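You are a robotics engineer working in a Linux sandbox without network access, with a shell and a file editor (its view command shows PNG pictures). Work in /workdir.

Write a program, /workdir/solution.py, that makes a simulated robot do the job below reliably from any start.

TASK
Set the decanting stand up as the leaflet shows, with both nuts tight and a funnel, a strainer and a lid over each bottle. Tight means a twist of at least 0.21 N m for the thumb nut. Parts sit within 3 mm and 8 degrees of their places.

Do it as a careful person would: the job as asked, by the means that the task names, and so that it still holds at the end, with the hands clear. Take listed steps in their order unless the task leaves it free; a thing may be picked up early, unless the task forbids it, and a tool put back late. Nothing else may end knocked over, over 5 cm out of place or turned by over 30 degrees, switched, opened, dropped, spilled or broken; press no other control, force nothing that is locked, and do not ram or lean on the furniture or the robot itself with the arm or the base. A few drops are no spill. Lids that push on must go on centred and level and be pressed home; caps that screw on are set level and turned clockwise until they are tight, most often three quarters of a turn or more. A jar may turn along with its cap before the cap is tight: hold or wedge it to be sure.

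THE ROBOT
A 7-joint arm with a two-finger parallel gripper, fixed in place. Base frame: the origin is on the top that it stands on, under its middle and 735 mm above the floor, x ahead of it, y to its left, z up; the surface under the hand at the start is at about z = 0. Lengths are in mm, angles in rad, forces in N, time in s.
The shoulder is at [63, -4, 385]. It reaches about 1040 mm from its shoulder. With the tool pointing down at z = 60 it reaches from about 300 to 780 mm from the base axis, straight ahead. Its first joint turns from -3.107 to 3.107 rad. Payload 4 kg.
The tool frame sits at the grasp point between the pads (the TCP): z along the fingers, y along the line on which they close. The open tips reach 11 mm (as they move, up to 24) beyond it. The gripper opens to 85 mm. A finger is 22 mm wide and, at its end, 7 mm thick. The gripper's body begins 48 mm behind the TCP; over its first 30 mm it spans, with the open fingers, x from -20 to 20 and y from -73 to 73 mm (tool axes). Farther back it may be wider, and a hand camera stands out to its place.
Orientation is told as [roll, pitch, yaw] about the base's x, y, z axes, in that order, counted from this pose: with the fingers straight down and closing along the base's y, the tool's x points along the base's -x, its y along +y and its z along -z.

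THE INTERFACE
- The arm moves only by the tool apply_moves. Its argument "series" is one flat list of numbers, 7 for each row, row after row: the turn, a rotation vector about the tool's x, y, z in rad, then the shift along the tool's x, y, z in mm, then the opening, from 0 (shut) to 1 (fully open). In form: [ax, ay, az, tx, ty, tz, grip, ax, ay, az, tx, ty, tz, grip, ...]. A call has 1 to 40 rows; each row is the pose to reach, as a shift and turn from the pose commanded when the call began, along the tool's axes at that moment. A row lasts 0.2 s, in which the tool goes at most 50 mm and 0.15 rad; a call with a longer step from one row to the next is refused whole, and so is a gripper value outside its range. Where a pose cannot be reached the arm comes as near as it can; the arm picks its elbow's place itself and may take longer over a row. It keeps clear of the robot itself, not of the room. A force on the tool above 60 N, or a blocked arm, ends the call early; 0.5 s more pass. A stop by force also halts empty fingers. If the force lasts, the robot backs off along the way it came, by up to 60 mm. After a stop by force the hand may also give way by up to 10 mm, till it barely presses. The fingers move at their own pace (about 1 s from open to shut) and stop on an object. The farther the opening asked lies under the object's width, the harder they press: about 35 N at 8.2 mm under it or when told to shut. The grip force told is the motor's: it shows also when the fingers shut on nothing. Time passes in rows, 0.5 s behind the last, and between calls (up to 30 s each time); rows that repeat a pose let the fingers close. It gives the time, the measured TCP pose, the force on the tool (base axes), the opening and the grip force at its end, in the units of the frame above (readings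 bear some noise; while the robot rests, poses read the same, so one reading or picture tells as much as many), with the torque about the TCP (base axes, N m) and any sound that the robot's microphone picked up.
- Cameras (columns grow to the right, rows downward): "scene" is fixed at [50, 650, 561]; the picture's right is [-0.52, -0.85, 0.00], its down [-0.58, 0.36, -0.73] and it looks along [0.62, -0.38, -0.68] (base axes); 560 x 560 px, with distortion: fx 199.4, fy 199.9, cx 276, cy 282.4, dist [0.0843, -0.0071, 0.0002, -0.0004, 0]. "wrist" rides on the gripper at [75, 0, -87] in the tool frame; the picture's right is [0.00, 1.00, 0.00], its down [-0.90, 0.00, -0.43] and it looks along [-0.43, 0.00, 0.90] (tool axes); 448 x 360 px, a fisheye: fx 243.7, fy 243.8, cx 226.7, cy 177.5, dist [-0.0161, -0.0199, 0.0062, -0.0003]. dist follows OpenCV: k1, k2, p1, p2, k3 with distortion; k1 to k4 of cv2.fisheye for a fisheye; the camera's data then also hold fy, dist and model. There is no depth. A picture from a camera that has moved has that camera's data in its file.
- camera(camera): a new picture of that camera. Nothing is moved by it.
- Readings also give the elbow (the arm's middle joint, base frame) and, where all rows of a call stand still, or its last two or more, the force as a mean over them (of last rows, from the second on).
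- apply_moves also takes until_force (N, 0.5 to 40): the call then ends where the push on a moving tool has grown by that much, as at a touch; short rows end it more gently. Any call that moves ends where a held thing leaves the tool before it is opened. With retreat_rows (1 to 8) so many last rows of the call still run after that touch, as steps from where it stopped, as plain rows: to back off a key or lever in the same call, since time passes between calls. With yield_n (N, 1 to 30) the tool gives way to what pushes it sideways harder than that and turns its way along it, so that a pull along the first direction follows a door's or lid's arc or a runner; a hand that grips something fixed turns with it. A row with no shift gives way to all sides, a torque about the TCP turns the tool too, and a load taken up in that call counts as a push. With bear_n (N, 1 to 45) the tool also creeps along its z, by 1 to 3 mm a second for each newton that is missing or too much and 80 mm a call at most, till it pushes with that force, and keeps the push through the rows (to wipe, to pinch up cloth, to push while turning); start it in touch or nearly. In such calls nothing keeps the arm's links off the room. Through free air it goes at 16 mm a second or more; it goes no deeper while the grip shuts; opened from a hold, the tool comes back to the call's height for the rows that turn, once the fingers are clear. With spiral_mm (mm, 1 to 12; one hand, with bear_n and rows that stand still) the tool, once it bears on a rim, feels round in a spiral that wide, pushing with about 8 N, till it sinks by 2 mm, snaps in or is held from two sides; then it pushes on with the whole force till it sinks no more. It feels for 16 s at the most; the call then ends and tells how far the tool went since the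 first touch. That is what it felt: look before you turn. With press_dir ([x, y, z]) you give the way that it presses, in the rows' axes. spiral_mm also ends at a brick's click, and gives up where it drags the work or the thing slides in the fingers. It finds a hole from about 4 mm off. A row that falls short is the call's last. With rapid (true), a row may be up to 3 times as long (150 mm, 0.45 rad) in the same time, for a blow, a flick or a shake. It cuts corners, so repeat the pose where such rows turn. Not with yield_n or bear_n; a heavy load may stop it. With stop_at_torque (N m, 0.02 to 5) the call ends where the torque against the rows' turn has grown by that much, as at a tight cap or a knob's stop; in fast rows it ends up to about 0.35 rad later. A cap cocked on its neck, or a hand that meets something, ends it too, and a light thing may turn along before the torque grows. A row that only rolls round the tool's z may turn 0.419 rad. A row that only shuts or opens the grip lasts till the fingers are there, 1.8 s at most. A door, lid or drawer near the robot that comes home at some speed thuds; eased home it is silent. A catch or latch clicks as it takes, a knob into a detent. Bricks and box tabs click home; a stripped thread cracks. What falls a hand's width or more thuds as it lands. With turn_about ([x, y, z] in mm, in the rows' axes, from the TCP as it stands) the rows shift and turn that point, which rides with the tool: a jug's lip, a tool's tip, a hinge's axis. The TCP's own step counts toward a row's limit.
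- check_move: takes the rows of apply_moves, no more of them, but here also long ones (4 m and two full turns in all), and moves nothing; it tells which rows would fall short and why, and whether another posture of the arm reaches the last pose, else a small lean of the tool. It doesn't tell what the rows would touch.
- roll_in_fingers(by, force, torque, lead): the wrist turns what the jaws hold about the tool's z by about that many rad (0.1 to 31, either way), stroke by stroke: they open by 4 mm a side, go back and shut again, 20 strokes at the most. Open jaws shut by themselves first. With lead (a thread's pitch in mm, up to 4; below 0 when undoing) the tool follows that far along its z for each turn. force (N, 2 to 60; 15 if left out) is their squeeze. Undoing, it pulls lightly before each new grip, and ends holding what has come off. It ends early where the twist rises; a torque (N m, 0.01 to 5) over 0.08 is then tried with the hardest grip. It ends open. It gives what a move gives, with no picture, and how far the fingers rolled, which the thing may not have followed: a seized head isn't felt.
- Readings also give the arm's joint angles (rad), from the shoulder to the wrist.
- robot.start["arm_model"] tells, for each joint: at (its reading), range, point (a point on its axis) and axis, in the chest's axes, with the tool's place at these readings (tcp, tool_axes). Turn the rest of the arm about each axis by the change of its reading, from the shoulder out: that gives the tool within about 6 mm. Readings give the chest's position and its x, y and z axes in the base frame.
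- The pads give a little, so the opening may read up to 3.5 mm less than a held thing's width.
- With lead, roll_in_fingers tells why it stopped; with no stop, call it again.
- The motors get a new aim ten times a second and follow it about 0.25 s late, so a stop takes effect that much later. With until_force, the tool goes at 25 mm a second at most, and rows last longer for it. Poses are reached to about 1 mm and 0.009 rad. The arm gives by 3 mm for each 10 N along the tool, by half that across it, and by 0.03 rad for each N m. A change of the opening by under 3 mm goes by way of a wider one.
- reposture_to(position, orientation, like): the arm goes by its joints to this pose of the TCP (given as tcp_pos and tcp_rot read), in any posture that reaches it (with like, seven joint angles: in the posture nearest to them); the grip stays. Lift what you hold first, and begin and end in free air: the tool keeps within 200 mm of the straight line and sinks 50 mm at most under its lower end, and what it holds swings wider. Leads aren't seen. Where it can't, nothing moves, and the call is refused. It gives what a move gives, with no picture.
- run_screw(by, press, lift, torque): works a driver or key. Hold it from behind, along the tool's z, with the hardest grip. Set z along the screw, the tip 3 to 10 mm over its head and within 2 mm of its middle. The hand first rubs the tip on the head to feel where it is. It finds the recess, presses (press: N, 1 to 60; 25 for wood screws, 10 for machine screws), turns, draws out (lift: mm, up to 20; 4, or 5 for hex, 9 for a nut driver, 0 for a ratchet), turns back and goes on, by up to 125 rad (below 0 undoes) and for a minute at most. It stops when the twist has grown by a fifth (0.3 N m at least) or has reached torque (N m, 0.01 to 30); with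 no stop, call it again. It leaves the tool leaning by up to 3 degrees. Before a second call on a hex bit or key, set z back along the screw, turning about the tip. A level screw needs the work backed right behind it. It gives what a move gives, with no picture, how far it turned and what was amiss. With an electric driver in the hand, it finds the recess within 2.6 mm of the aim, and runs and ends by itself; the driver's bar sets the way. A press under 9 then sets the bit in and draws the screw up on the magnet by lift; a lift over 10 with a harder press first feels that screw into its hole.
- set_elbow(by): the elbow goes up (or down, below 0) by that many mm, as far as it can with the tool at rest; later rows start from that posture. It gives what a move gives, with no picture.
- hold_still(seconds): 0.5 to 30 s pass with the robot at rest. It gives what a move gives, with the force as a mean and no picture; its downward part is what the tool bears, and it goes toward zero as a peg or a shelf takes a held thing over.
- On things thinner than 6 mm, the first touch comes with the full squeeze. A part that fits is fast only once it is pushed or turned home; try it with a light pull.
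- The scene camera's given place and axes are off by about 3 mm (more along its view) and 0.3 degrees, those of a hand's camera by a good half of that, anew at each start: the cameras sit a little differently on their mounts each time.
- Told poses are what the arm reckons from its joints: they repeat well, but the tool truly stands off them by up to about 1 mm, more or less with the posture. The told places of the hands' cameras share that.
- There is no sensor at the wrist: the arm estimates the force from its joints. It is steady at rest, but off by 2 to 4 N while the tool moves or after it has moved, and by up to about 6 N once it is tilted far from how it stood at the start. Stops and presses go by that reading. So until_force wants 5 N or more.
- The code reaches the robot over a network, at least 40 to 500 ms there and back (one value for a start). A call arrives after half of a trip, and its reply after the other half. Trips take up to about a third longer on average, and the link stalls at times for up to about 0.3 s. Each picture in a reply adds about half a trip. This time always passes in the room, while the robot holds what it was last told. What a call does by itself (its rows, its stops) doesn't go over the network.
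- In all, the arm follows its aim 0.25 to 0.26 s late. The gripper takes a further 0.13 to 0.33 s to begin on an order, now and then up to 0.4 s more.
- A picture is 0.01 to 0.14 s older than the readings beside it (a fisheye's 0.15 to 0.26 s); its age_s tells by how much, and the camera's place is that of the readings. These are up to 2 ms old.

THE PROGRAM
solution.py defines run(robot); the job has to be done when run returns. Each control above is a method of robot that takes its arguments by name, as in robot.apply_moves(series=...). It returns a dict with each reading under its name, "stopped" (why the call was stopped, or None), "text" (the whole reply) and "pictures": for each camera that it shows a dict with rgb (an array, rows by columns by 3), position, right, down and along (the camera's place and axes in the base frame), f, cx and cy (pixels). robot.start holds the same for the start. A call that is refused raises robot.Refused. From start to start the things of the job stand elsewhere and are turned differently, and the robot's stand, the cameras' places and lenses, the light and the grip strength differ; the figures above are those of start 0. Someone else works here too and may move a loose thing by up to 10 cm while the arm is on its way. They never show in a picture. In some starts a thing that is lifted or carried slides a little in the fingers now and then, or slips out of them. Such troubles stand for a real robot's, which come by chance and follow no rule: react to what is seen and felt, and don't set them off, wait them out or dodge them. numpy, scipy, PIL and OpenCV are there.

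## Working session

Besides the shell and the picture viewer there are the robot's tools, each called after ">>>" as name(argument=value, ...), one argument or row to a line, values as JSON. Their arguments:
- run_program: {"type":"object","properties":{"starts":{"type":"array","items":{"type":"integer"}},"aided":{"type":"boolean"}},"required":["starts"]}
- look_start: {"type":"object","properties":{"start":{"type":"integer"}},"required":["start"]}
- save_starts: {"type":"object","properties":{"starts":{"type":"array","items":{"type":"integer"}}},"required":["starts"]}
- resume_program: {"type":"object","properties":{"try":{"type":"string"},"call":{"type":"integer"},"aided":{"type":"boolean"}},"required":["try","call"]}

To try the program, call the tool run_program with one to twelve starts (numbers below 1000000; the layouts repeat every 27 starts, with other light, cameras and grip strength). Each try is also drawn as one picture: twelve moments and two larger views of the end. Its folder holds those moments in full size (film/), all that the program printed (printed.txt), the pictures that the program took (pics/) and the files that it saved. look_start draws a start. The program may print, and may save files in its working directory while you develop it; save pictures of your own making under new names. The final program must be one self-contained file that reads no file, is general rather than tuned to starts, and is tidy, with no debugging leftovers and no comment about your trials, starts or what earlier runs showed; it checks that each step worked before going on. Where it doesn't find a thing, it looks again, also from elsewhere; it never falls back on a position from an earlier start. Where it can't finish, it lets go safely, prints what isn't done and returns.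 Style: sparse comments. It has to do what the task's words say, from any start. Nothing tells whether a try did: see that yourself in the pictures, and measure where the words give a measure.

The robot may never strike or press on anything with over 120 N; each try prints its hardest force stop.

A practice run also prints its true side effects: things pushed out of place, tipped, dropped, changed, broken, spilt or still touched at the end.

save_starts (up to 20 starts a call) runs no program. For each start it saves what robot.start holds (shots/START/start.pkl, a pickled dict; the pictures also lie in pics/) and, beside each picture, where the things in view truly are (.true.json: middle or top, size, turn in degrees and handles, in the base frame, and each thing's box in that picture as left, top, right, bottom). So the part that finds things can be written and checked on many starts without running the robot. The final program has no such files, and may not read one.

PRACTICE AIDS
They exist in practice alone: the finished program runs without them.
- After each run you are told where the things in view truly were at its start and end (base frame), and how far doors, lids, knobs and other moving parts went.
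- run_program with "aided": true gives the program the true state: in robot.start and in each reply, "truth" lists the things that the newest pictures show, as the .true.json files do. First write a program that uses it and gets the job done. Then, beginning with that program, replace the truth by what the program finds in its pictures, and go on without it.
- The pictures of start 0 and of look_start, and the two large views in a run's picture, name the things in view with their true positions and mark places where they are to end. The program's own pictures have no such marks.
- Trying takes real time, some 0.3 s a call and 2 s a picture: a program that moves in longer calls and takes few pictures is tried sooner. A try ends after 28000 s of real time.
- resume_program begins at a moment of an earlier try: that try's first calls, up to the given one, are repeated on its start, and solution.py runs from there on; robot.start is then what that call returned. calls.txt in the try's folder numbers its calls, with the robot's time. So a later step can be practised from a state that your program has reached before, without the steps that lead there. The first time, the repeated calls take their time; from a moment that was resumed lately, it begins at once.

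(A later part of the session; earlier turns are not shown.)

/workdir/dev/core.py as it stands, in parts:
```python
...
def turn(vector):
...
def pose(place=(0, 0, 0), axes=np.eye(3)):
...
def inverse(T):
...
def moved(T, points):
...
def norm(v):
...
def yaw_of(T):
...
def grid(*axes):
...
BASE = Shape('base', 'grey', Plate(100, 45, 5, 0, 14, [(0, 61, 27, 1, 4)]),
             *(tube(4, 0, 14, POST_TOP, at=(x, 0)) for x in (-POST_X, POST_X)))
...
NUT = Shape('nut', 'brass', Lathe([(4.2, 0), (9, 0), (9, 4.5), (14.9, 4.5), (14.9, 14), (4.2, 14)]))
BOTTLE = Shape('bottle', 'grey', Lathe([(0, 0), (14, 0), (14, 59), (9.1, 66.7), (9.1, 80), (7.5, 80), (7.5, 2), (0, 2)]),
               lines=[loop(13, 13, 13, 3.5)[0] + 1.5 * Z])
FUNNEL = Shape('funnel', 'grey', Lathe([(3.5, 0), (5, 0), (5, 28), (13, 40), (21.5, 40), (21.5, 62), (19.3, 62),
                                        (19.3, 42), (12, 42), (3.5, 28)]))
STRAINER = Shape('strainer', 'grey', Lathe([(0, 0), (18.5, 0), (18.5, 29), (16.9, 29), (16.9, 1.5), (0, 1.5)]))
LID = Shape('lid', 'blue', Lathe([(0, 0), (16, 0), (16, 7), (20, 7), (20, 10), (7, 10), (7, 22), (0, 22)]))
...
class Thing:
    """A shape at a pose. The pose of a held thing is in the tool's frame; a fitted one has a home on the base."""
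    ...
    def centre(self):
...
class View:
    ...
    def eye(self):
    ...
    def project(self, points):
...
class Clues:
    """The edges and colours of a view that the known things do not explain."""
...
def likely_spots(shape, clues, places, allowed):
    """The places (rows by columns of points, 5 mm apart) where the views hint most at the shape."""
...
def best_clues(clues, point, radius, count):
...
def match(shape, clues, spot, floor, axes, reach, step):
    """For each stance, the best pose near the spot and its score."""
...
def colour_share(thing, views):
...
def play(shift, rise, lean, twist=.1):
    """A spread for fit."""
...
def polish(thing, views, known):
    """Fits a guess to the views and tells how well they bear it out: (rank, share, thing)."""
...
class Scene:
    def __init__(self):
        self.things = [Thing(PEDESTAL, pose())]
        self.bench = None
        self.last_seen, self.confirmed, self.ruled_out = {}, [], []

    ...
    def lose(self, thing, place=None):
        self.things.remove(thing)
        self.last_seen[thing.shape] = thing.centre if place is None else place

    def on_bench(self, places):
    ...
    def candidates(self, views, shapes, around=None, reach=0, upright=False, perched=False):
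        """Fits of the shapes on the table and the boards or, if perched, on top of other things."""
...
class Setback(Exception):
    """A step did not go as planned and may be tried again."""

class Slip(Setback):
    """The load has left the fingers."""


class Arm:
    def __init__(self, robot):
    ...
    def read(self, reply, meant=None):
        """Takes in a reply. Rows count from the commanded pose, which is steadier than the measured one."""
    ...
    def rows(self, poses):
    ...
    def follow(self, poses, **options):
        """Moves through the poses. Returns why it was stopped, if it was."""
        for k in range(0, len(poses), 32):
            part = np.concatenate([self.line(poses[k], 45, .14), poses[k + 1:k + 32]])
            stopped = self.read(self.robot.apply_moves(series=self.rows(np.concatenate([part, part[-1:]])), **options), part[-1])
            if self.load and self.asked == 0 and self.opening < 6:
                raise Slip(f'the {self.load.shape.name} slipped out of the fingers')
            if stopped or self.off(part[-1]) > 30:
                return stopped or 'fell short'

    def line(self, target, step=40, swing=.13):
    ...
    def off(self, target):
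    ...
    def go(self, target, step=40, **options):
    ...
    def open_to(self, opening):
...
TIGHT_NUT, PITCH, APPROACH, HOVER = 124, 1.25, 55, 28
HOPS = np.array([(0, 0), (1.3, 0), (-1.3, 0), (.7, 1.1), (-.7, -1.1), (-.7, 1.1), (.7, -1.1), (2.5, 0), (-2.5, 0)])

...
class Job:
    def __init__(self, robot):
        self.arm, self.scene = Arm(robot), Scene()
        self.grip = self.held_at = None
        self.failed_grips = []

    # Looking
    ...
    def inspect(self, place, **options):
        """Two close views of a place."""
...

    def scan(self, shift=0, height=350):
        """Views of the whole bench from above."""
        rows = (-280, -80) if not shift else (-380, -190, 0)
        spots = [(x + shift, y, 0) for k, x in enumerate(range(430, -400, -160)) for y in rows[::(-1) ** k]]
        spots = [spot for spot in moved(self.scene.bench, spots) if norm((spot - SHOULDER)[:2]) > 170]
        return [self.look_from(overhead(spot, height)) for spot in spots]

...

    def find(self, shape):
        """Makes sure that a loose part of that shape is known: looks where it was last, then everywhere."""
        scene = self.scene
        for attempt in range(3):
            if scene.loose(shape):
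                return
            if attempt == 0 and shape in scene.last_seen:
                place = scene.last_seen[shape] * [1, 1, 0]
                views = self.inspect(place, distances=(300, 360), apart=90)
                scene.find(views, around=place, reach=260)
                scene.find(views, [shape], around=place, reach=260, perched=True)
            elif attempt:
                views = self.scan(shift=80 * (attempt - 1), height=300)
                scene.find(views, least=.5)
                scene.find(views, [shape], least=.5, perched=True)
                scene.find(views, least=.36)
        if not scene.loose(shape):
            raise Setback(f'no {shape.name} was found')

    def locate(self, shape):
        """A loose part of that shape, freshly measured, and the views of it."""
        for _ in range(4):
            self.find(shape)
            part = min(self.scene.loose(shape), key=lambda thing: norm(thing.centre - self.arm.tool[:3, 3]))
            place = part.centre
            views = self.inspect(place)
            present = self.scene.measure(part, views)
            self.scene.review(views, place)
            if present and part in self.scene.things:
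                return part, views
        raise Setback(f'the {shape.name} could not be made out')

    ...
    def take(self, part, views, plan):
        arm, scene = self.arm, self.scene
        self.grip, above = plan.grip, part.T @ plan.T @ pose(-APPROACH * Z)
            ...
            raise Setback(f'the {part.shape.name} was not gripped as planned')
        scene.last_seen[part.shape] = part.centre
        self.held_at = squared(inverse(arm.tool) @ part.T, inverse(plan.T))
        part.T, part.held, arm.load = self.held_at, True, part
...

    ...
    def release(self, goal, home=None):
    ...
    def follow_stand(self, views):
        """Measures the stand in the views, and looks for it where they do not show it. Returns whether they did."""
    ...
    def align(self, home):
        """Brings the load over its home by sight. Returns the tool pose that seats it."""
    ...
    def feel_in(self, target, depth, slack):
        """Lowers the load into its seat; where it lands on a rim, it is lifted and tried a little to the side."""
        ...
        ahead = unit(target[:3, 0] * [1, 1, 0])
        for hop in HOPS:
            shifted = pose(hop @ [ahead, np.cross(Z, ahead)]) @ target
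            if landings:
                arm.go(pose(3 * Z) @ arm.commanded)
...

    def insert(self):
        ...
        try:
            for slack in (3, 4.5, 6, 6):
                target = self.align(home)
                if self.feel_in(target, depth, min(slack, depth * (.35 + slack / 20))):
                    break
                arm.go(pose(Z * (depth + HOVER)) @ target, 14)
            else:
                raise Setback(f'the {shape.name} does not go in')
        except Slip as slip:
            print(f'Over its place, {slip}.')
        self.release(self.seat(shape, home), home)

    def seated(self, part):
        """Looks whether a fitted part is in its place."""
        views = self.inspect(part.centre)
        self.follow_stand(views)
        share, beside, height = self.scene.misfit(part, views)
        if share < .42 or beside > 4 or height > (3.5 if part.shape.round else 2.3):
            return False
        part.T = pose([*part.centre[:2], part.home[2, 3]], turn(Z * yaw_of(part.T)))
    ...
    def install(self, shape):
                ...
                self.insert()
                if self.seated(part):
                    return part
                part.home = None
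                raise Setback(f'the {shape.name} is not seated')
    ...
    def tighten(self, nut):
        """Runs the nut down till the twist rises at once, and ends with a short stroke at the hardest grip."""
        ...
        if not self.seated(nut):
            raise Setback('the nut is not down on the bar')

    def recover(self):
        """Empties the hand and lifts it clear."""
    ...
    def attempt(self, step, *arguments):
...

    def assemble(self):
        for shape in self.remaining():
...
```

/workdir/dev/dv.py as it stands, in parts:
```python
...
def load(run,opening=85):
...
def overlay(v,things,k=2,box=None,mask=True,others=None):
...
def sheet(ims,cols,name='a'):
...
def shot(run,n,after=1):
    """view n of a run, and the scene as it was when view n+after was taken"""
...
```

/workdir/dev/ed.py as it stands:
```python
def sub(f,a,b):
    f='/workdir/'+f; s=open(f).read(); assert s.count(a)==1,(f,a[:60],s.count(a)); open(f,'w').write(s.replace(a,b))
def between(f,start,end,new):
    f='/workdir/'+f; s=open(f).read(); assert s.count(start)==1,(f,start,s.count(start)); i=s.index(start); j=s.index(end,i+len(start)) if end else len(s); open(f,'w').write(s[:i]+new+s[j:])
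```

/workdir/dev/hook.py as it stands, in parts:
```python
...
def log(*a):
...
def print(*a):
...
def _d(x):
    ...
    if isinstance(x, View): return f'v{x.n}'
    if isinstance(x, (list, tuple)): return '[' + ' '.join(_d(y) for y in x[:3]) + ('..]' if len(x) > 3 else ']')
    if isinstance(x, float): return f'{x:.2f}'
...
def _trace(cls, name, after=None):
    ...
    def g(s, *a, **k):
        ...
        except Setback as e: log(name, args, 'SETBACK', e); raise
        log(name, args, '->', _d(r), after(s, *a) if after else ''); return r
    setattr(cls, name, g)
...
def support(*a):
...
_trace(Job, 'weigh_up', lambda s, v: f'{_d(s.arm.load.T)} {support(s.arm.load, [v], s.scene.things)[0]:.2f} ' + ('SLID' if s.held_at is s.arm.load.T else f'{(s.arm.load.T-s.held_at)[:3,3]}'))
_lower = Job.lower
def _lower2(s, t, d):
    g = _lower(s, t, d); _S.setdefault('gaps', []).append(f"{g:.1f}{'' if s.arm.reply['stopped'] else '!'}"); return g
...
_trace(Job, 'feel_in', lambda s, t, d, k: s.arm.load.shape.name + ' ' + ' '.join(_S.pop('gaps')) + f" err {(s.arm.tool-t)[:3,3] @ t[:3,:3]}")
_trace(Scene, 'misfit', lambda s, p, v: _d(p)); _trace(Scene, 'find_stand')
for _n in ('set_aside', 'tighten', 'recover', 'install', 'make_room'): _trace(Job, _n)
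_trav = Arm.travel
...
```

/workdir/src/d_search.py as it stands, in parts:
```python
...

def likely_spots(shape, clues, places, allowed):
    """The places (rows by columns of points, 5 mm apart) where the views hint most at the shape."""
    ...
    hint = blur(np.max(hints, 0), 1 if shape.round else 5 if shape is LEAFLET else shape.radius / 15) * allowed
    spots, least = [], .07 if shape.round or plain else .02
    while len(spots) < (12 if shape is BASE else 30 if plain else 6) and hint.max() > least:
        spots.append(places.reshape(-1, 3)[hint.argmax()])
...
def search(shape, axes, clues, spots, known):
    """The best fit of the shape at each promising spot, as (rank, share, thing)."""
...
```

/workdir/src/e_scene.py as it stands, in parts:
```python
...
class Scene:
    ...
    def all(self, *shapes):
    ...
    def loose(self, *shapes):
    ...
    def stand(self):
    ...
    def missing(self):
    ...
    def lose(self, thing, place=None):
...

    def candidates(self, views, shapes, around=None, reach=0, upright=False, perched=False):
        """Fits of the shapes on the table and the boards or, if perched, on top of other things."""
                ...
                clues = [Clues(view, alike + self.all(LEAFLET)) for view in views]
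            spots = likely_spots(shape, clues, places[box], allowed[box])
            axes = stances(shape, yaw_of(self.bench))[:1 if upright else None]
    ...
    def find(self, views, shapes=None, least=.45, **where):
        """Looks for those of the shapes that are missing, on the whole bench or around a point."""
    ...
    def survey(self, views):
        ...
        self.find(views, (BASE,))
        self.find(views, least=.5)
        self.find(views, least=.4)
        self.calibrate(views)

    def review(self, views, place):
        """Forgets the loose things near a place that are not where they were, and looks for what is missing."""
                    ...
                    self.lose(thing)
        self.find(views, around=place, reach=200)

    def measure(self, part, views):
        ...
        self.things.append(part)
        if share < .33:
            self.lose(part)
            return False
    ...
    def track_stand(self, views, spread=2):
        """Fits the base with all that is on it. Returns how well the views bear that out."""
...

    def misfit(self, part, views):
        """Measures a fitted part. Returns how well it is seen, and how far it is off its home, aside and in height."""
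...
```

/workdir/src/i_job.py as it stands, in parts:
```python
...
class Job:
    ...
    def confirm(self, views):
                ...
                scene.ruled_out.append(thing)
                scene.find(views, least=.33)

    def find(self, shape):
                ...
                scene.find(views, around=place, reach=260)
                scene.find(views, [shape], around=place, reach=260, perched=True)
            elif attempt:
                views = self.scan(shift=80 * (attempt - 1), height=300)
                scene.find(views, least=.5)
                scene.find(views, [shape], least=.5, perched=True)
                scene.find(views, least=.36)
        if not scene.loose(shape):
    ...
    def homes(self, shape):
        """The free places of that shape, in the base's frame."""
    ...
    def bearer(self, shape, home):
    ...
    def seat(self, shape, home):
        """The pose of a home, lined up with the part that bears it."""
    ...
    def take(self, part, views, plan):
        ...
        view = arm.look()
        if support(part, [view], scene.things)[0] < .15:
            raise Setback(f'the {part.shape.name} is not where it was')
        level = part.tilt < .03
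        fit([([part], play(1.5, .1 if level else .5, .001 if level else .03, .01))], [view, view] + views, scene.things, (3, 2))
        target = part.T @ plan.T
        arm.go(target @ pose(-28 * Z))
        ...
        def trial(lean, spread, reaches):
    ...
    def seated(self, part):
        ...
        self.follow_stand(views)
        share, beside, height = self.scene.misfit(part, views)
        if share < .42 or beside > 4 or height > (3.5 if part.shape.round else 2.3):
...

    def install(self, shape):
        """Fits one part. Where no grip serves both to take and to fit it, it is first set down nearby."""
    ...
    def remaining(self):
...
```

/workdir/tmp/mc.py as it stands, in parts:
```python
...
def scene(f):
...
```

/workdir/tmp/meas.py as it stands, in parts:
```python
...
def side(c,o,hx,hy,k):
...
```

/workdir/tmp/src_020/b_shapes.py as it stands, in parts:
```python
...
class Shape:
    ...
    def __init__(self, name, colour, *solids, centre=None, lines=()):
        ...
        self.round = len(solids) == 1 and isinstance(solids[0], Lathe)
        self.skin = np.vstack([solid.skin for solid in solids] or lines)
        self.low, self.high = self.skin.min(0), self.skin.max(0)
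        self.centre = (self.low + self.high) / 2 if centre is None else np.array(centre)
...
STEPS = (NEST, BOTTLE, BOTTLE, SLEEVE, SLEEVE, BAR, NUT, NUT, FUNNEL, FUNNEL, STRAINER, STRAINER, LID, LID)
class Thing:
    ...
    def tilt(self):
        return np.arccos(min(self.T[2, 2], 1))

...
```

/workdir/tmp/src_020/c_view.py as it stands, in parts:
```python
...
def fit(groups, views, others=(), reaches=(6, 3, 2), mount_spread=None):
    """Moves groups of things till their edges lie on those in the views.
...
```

```bash
cd /workdir; export OPENBLAS_NUM_THREADS=1; cat > tmp/f8.py <<'E'
import sys; sys.path.insert(0,'/workdir/dev')
from dv import *
V=[shot('021_start28',n,0)[0] for n in range(0,15)]; _,S=shot('021_start28',40,0)
for v in V: v.mount=V[0].mount
V[0].mount.T=shot('021_start28',40,0)[0].mount.T
ims=[]; c=np.array([478,441,50.])
for v in sorted(V,key=lambda v:norm(v.project(c)-v.middle))[:5]: ims.append(overlay(v,S.things[1:],3,(c,45),False))
v,S2=shot('021_start28',54); ims.append(cv2.resize(overlay(v,S2.things[1:],2,(np.array([996,557,25.]),120),False),ims[0].shape[:2]))
sheet(ims,6)
S.things=[t for t in S.things if not(t.shape is BOTTLE and t.centre[0]>900)]
print(polish(Thing(BOTTLE,pose((478,441,8))),V,S.things)[:2])
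for f in S.candidates(V,[BOTTLE],upright=True): print(f[:2],f[2].centre)
E
python3 tmp/f8.py
```

```text
(np.float64(46.4981316309037), np.float64(0.6477513692732155))
```

View /workdir/tmp/a.png

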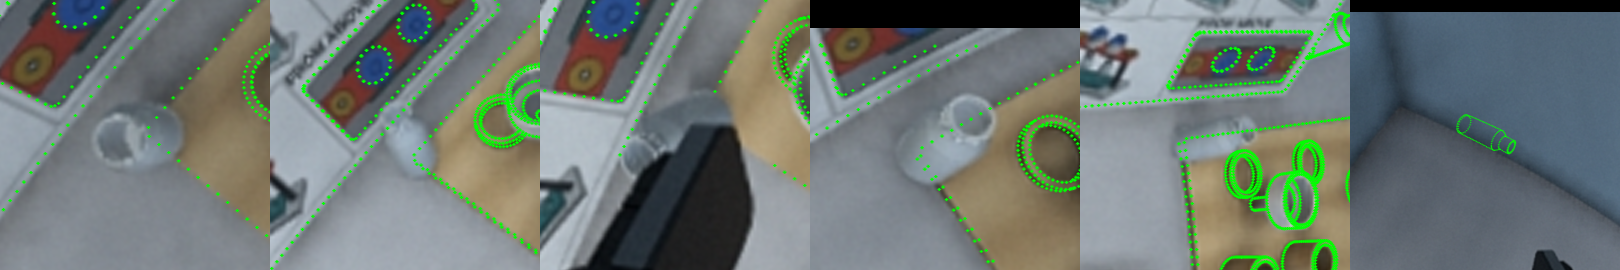

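```bash
cd /workdir; export OPENBLAS_NUM_THREADS=1; cat > tmp/f9.py <<'E'
import sys; sys.path.insert(0,'/workdir/dev')
from dv import *
V=[shot('021_start28',n,0)[0] for n in range(0,15)]; _,S=shot('021_start28',40,0)
for v in V: v.mount=V[0].mount
V[0].mount.T=shot('021_start28',40,0)[0].mount.T
S.things=[t for t in S.things if not(t.shape is BOTTLE and t.centre[0]>900)]
clues=[Clues(v,S.things) for v in V]; axes=[np.arange(a,b,5.) for a,b in ((-700,1100),(-800,900))]; places=grid(*axes,[0]).reshape(*map(len,axes),3)
spots=likely_spots(BOTTLE,clues,places,S.on_bench(places)); print(len(spots),[(k,s[:2]) for k,s in enumerate(spots) if norm(s[:2]-(478,441))<60])
c=np.array([478,441,0.]); ch=best_clues(clues,c+25*Z,45,4); print([k.view.n for k in ch], moved(inverse(S.bench),c), moved(inverse(S.bench),np.array([996,557,0.])))
for fl in (0,2,4,8):
    p,s=match(BOTTLE,ch,c[:2],fl,np.eye(3)[None],15,3); print(fl,s,p[0,:3,3],polish(Thing(BOTTLE,p[0]),[k.view for k in ch],S.things)[1])
E
python3 tmp/f9.py
```

```text
30 []
[7, 8, 9, 12] [ 75.24 -35.51   0.  ] [591.29  88.9    0.  ]
0 [0.21] [478. 441.   0.] 0.6644124242291437
2 [0.22] [478. 441.   2.] 0.6644124242291437
4 [0.23] [478. 441.   4.] 0.6642812332356196
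8 [0.24] [478. 441.   8.] 0.6642812332356196
```

```bash
cd /workdir; export OPENBLAS_NUM_THREADS=1; python3 - <<'E'
import sys; sys.path.insert(0,'dev')
from ed import *
sub('src/d_search.py','def likely_spots(shape, clues, places, allowed):','def likely_spots(shape, clues, places, allowed, effort=1):')
sub('src/d_search.py','''    spots, least = [], .07 if shape.round or plain else .02
    while len(spots) < (12 if shape is BASE else 30 if plain else 6) and hint.max() > least:''','''    spots, least = [], (.07 if shape.round or plain else .02) / effort
    while len(spots) < effort * (12 if shape is BASE else 30 if plain else 6) and hint.max() > least:''')
sub('src/e_scene.py','upright=False, perched=False):','upright=False, perched=False, effort=1):')
sub('src/e_scene.py','places[box], allowed[box])','places[box], allowed[box], effort)')
E
python3 dev/build.py hook; cat > tmp/f9.py <<'E'
import sys,glob,re; sys.path.insert(0,'/workdir/dev')
from dv import *
axes=[np.arange(a,b,5.) for a,b in ((-700,1100),(-800,900))]; places=grid(*axes,[0]).reshape(*map(len,axes),3)
for d in sorted(glob.glob('/workdir/runs/02[01]*'))[int(sys.argv[1])::2]:
    run=d.split('/')[-1]; L=open(d+'/log.txt').read(); n0=int(re.search(r'measure nest.*?\[v(\d+)',L)[1]); c1=int(re.search(r' c(\d+) t\d+\] survey \[v0',L)[1])
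    v0,S=shot(run,n0,0); V=[]
    for n in range(30):
        v=shot(run,n,0)[0]
        if v.call>c1: break
        v.mount=v0.mount; V.append(v)
    if run.endswith('28'): [t for t in S.things if t.shape is BOTTLE and t.centre[0]>900][0].T=pose((478,441,8))
    out=[]
    for t in S.all(BOTTLE,FUNNEL,STRAINER):
        clues=[Clues(v,[o for o in S.things if o is not t]) for v in V]; sp=likely_spots(t.shape,clues,places,S.on_bench(places),8)
        k=[k for k,s in enumerate(sp) if norm(s[:2]-t.centre[:2])<19]; out.append(f"{t.shape.name[0]}{k[0] if k else '--'}"+('L' if t.tilt>.3 else ''))
    print(run,*out,flush=True)
E
(python3 tmp/f9.py 0 & python3 tmp/f9.py 1; wait)
```

```text
1709 lines
020_start10 f0 s0 b0 b0 f0L s0
020_start12 f0 b0 f0 s0L b1L s8
020_start14 b0 f0 f0 s0 s0 b0
020_start17 f0 f0 b0 s79 s5 b1L
020_start24 s0 f0 f0 s0 b0L b2
020_start26 f0 f0 s0 b0 s0 b0
020_start5 f0 s0 s0 b0 f0 b96L
020_start8 b0 b0 s0 f0 s0
021_start28 f0 b0 s0 f0 b88 s31
021_start29 f0 b0 f0 b0 s0L s5
021_start33 f0 s0 f0 b0 s1 b1L
021_start34 f0 b0 s0 b0 f0 s0
021_start36 f0 b0 s0 f0 s0L b1L
021_start40 f0 b0 s0 b0 f5L s13
021_start41 b0 s0 f0 s0 f0 b1
021_start42 s0 b0 s47 f0 f0 b2L
021_start43 f1 f0 s0 b0 b0 s12
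021_start47 f0 f0 b0 b0 s0 s0
021_start51 f0 f0 s0 s0 b0L b0
```

```bash
cd /workdir; export OPENBLAS_NUM_THREADS=1; python3 - <<'E'
import sys; sys.path.insert(0,'dev')
from ed import *
sub('src/e_scene.py','''        self.find(views, least=.5)
        self.find(views, least=.4)
''','''        self.find(views, least=.5)
        self.find(views, least=.42, effort=6)
''')
sub('src/e_scene.py','''        if share < .33:
            self.lose(part)''','''        if share < part.shape.sure:
            self.lose(part)''')
sub('src/b_shapes.py','''        self.skin = np.vstack([solid.skin for solid in solids] or lines)
''','''        self.sure = .42 if self.round or name == 'base' else .55  # share of its outline that proves it is there
        self.skin = np.vstack([solid.skin for solid in solids] or lines)
''')
sub('src/i_job.py','scene.find(views, least=.33)','scene.find(views, least=.35, effort=6)')
sub('src/i_job.py','scene.find(views, least=.36)','scene.find(views, least=.38, effort=6)')
sub('src/i_job.py','''                scene.find(views, [shape], around=place, reach=260, perched=True)
''','''                scene.find(views, [shape], around=place, reach=260, perched=True)
                scene.find(views, [shape], around=place, reach=260, effort=4)
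''')
sub('src/i_job.py','''        if support(part, [view], scene.things)[0] < .15:
            raise Setback(f'the {part.shape.name} is not where it was')
        level = part.tilt < .03
        fit([([part], play(1.5, .1 if level else .5, .001 if level else .03, .01))], [view, view] + views, scene.things, (3, 2))
''','''        spread = play(1.5, .1, .001, .01) if part.tilt < .03 else play(1.5, .5, .03, .01)
        if scene.trial(part, [view], spread, (4, 2))[0] < part.shape.sure - .12:
            raise Setback(f'the {part.shape.name} is not where it was')
        fit([([part], spread)], [view, view] + views, scene.things, (3, 2))
''')
between('src/e_scene.py','    def review(','''        self.find(views, around=place, reach=200)''','''    def trial(self, thing, views, spread, reaches):
        """Fits a copy of a thing. Returns the share of its outline that is borne out, the points tried and the copy."""
        twin, others = copy.copy(thing), [other for other in self.things if other is not thing]
        fit([([twin], spread)], views, others, reaches)
        share, tried = support(twin, views, others)
        return share * min(1, colour_share(twin, views) / .2), tried, twin

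    def review(self, views, place):
        """Forgets the loose things near a place that are not where they were, and looks for what is missing."""
        for thing in self.loose(*STEPS):
            if norm((thing.centre - place)[:2]) < 170:
                share, tried, _ = self.trial(thing, views, play(2, 1, .03, .03), (4, 2))
                if share < .25 and tried > 50:
                    self.lose(thing)
''')
between('src/e_scene.py','    def misfit(',None,'''    def at_home(self, part, views):
        """Whether the views show a fitted part at its home, and not much better a little way off. Updates its pose."""
        home = self.stand()[0].T @ part.home
        share, _, near = self.trial(part, views, play(1.5, .3, .005, .01), (3, 2))
        better, _, free = self.trial(part, views, play(3, 3, .05, .03), (6, 3, 2))
        share, found = (better, free) if better > share + .06 else (share, near)
        lifted = (moved(inverse(home) @ found.T, part.shape.skin) - part.shape.skin)[:, 2]
        beside = norm(moved(inverse(home), found.centre)[:2])
        good = share > part.shape.sure and beside < 4 and abs(lifted).max() < (3.5 if part.shape.round else 2.3)
        part.T = pose([*found.centre[:2], part.home[2, 3]], turn(Z * yaw_of(found.T))) if good else found.T
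        return good
''')
between('src/i_job.py','''        share, beside, height = self.scene.misfit''','''    def install(''','''        return self.scene.at_home(part, views)

''')
sub('src/c_view.py' if False else 'src/b_shapes.py','np.arccos(min(self.T[2, 2], 1))','np.arccos(np.clip(self.T[2, 2], -1, 1))')
sub('dev/hook.py',"_trace(Scene, 'misfit', lambda s, p, v: _d(p))","_trace(Scene, 'at_home', lambda s, p, v: _d(p) + ' ' + ' '.join(_S['tr'][-2:]))")
sub('dev/hook.py',"_lower = Job.lower\n","""_trial = Scene.trial
def _trial2(s, t, *a):
    r = _trial(s, t, *a); _S.setdefault('tr', []).append(f'{r[0]:.2f}{r[2].centre - t.centre}'); return r
Scene.trial = _trial2
_lower = Job.lower
""")
E
python3 dev/build.py hook; cat > tmp/f6.py <<'E'
import sys,re,glob; sys.path.insert(0,'/workdir/dev')
from dv import *
J=Job.__new__(Job); res=collections.defaultdict(list); neg=collections.defaultdict(list); tr=[]
_t=Scene.trial
def t2(s,t,*a): r=_t(s,t,*a); tr.append((r[0],(r[2].centre-t.centre)[2])); return r
Scene.trial=t2
for d in sorted(glob.glob('/workdir/runs/02[01]*'))[int(sys.argv[1])::2]:
    run=d.split('/')[-1]
    for l in open(f'/workdir/runs/{run}/log.txt'):
        m=re.search(r'misfit (\w+)@\[([^]]*)\].*?\[v(\d+) v(\d+)\]',l)
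        if not m: continue
        (v1,S),(v2,_)=shot(run,int(m[3]),1),shot(run,int(m[4]),0); v2.mount=v1.mount; J.scene=S; c=np.array(m[2].split(),float)
        t=min([t for t in S.stand() if t.shape.name==m[1]],key=lambda t:norm(t.centre-c)); S.track_stand([v1,v2])
        g=S.at_home(t,[v1,v2]); res[m[1]].append((g,tr[-2][0],tr[-1][0]-tr[-2][0],tr[-1][1]))
        if m[1] in('funnel','strainer','nest','bottle'):
          for sh in {STRAINER,BOTTLE}&set(J.remaining()[:2]):
            for home in J.homes(sh):
                if sh is STRAINER and abs(J.bearer(sh,home).home[0,3]-home[0,3])>1: continue
                t=Thing(sh,J.seat(sh,home),home=home); S.things.append(t); g=S.at_home(t,[v1,v2]); S.things.remove(t); neg[sh.name].append((g,tr[-2][0],tr[-1][0],tr[-1][1]))
for k,r in res.items():
    r=np.array(r); print(k,len(r),'good',r[:,0].sum(),'minshare',r[:,1].min().round(2),'gain',r[r[:,2].argsort()[-2:],2:].round(2).tolist())
for k,r in neg.items():
    r=np.array(r); print('absent',k,len(r),'good',r[:,0].sum(),r[r[:,1].argsort()[-3:]].round(2).tolist())
E
(python3 tmp/f6.py 0 > tmp/o1 & python3 tmp/f6.py 1 > tmp/o2; wait; cat tmp/o1 tmp/o2)
```

```text
1712 lines
nest 10 good 10.0 minshare 0.77 gain [[0.05, -0.64], [0.06, -0.29]]
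bottle 18 good 18.0 minshare 0.59 gain [[0.02, 1.39], [0.02, 1.57]]
sleeve 16 good 16.0 minshare 0.77 gain [[0.01, 0.69], [0.04, 1.33]]
bar 8 good 8.0 minshare 0.75 gain [[0.0, -0.01], [0.0, -1.01]]
nut 32 good 32.0 minshare 0.55 gain [[0.05, 1.7], [0.05, 1.66]]
funnel 16 good 16.0 minshare 0.64 gain [[0.0, -0.05], [0.0, 0.1]]
strainer 15 good 15.0 minshare 0.61 gain [[0.03, 0.61], [0.04, 0.98]]
lid 25 good 25.0 minshare 0.7 gain [[0.07, -1.43], [0.07, -1.4]]
absent bottle 30 good 0.0 [[0.0, 0.32, 0.31, 2.87], [0.0, 0.32, 0.34, 2.23], [0.0, 0.33, 0.35, 1.77]]
absent strainer 32 good 8.0 [[1.0, 0.47, 0.52, -2.13], [1.0, 0.47, 0.51, -4.58], [1.0, 0.48, 0.51, -2.0]]
nest 8 good 8.0 minshare 0.8 gain [[0.05, -0.51], [0.06, -0.44]]
bottle 16 good 16.0 minshare 0.59 gain [[0.02, 1.29], [0.02, 1.59]]
sleeve 16 good 16.0 minshare 0.78 gain [[0.01, 0.66], [0.01, 0.78]]
bar 8 good 8.0 minshare 0.77 gain [[0.0, -0.08], [0.01, -0.13]]
nut 32 good 32.0 minshare 0.56 gain [[0.05, 1.41], [0.05, 1.83]]
funnel 16 good 16.0 minshare 0.63 gain [[0.0, 0.21], [0.01, 0.1]]
strainer 16 good 16.0 minshare 0.58 gain [[0.04, -1.38], [0.04, -1.74]]
lid 32 good 32.0 minshare 0.68 gain [[0.06, -1.64], [0.07, -1.8]]
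absent bottle 24 good 0.0 [[0.0, 0.32, 0.35, 2.9], [0.0, 0.32, 0.33, 1.21], [0.0, 0.33, 0.35, 3.25]]
absent strainer 32 good 12.0 [[1.0, 0.47, 0.51, -3.46], [1.0, 0.49, 0.55, -6.05], [1.0, 0.51, 0.55, -1.21]]
```

```bash
cd /workdir; export OPENBLAS_NUM_THREADS=1; python3 - <<'E'
import sys; sys.path.insert(0,'dev')
from ed import *
sub('src/g_arm.py','''class Slip(Setback):
    """The load has left the fingers."""


''','')
sub('src/g_arm.py','raise Slip(','raise Setback(')
sub('src/e_scene.py','self.last_seen, self.confirmed, self.ruled_out = {}, [], []','self.lost, self.confirmed, self.ruled_out = [], [], []')
sub('src/e_scene.py','self.last_seen[thing.shape] = thing.centre if place is None else place','self.lost.append((thing.shape, (thing.centre if place is None else place) * [1, 1, 0]))')
sub('src/i_job.py','''        scene.last_seen[part.shape] = part.centre
''','')
between('src/i_job.py','    def find(self, shape):','    def locate(','''    def retrace(self):
        """Looks for lost parts around where they were last. One that slipped out over the stand may have dropped home."""
        scene = self.scene
        while scene.lost:
            shape, place = scene.lost.pop()
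            if shape not in scene.missing():
                continue
            views = self.inspect(place, distances=(300, 360), apart=90)
            scene.review(views, place)
            scene.find(views, [shape], around=place, reach=280, least=.5, perched=True)
            scene.find(views, [shape], around=place, reach=280, effort=4)
            for home in self.homes(shape) if [shape] == self.remaining()[:1] else []:
                part = Thing(shape, self.seat(shape, home), home=home)
                if shape in scene.missing() and norm((part.centre - place)[:2]) < 45:
                    scene.things.append(part)
                    if not self.seated(part):
                        scene.things.remove(part)

    def find(self, shape):
        """Searches the bench for missing parts of that shape, and makes sure that there is a loose one."""
        scene = self.scene
        self.retrace()
        for shift in (0, 80):
            if shape in scene.missing():
                views = self.scan(shift, height=300)
                scene.find(views, least=.5)
                scene.find(views, [shape], least=.5, perched=True)
                scene.find(views, [shape], least=.4, effort=6)
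        if not scene.loose(shape):
            raise Setback(f'no {shape.name} was found')

''')
between('src/i_job.py','''        try:
            for slack in (3, 4.5''','    def install(','''        for slack in (3, 4.5, 6, 6):
            target = self.align(home)
            if self.feel_in(target, depth, min(slack, depth * (.35 + slack / 20))):
                return self.release(self.seat(shape, home), home)
            arm.go(pose(Z * (depth + HOVER)) @ target, 14)
        raise Setback(f'the {shape.name} does not go in')

    def seated(self, part):
        """Looks whether a fitted part is in its place; in doubt, also from another side."""
        for rolls in ((0, -.8, .8), (-1.6, 1.6, -2.3, 2.3)):
            part.T = self.seat(part.shape, part.home)
            views = self.inspect(part.centre, rolls=rolls)
            self.follow_stand(views)
            if self.scene.at_home(part, views):
                return True
        return False

''')
sub('src/i_job.py','''                if self.seated(part):
                    return part
''','''                if self.seated(part):
                    return
''')
sub('src/i_job.py','''            raise Setback('the nut is not down on the bar')
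''','''            raise Setback('the nut is not down on the bar')
        self.tight.append(nut)
''')
sub('src/i_job.py','''        self.failed_grips = []
''','''        self.failed_grips, self.tight = [], []
''')
between('src/i_job.py','    def assemble(self):',None,'''    def advance(self):
        """Does the next step."""
        self.retrace()
        slack = [nut for nut in self.scene.all(NUT) if nut.home is not None and nut not in self.tight]
        if slack:
            self.tighten(slack[0])
        elif self.remaining():
            self.install(self.remaining()[0])

    def final_check(self):
        """Looks at the uppermost parts once more; a lid that is out of place is to be fitted again."""
        for lid in self.scene.all(LID):
            if not self.seated(lid):
                lid.home = None


def run(robot):
    job = Job(robot)
    try:
        job.attempt(job.survey)
        for _ in range(2 * len(STEPS)):
            if job.remaining():
                job.attempt(job.advance)
                if not job.remaining():
                    job.attempt(job.final_check)
    except Setback as setback:
        print(f'Stopped, as {setback}.')
    job.arm.go(pose(Z * 40) @ job.arm.tool)
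    left = [f'fit a {shape.name}' for shape in job.remaining()] + ['tighten a nut'] * (2 - len(job.tight))
    print(f'Not done: {", ".join(left)}.' if left else 'The stand is set up.')
''')
sub('src/h_plan.py','''HOPS = np.array([(0, 0), (1.3, 0), (-1.3, 0), (.7, 1.1), (-.7, -1.1), (-.7, 1.1), (.7, -1.1), (2.5, 0), (-2.5, 0)])''',
'''HOPS = ((0, 0), (1.3, 0), (-1.3, 0), (.7, 1.1), (-.7, -1.1), (-.7, 1.1), (.7, -1.1), (2.5, 0), (-2.5, 0))
TWISTS = (.009, -.009)''')
sub('src/i_job.py','''        for hop in HOPS:
            shifted = pose(hop @ [ahead, np.cross(Z, ahead)]) @ target
''','''        tries = [pose(x * ahead + y * np.cross(Z, ahead)) @ target for x, y in HOPS]
        if not arm.load.shape.round:
            tries[1:1] = [target @ arm.load.T @ pose(axes=turn(Z * twist)) @ inverse(arm.load.T) for twist in TWISTS]
        for shifted in tries:
''')
sub('dev/hook.py',"'install', 'make_room')","'install', 'make_room', 'retrace')")
sub('dev/hook.py',"        log(name, args, '->', _d(r)","        if name == 'retrace': return r\n        log(name, args, '->', _d(r)")
sub('dev/hook.py',"return '[' + ' '.join(_d(y) for y in x[:3]) + ('..]' if len(x) > 3 else ']')","return '' if x and isinstance(x[0], list) else '[' + ' '.join(_d(y) for y in x[:3]) + ('..]' if len(x) > 3 else ']')")
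open('/workdir/dev/stress.py','w').write('''
_rng = np.random.default_rng(int(_tm.time() * 1e6) % 2 ** 31)
_follow, _take, _carry = Arm.follow, Job.take, Job.carry
def _take2(s, part, views, plan):
    _take(s, part, views, plan)
    key = (len(s.remaining()),)
    _S['drop'] = key not in _S.setdefault('dropped', []) and _rng.random() < .55
    _S['dropped'].append(key); _S['w'] = plan.grip.width
def _follow2(s, poses, **k):
    if not (s.load and _S.get('drop') and len(poses) > 7 and not k): return _follow(s, poses, **k)
    _S['drop'] = False; n = min(int(_rng.integers(1, len(poses))), 28)
    part = np.concatenate([s.line(poses[0], 45, .14), poses[1:n + 4]]); rows = np.reshape(s.rows(part), (-1, 7)); rows[-4:, 6] = (_S['w'] + 14) / 85
    log('DROP', s.load.shape.name, n, len(poses), part[-3][:3, 3])
    s.read(s.robot.apply_moves(series=rows.ravel().tolist())); s.open_to(0)
    raise Setback('slipped (forced)')
def _tighten2(s, nut): s.tight.append(nut)
Arm.follow, Job.take, Job.tighten = _follow2, _take2, _tighten2
''')
E
sed -i 's/def scan(self, shift=0, height=350)/def scan(self, shift=0, height=350)/' src/i_job.py; python3 dev/build.py hook stress; python3 -c "import solution" ; rm -rf v log.txt __pycache__; python3 -m pyflakes dev/core.py 2>/dev/null | head
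```

```text
1725 lines
```

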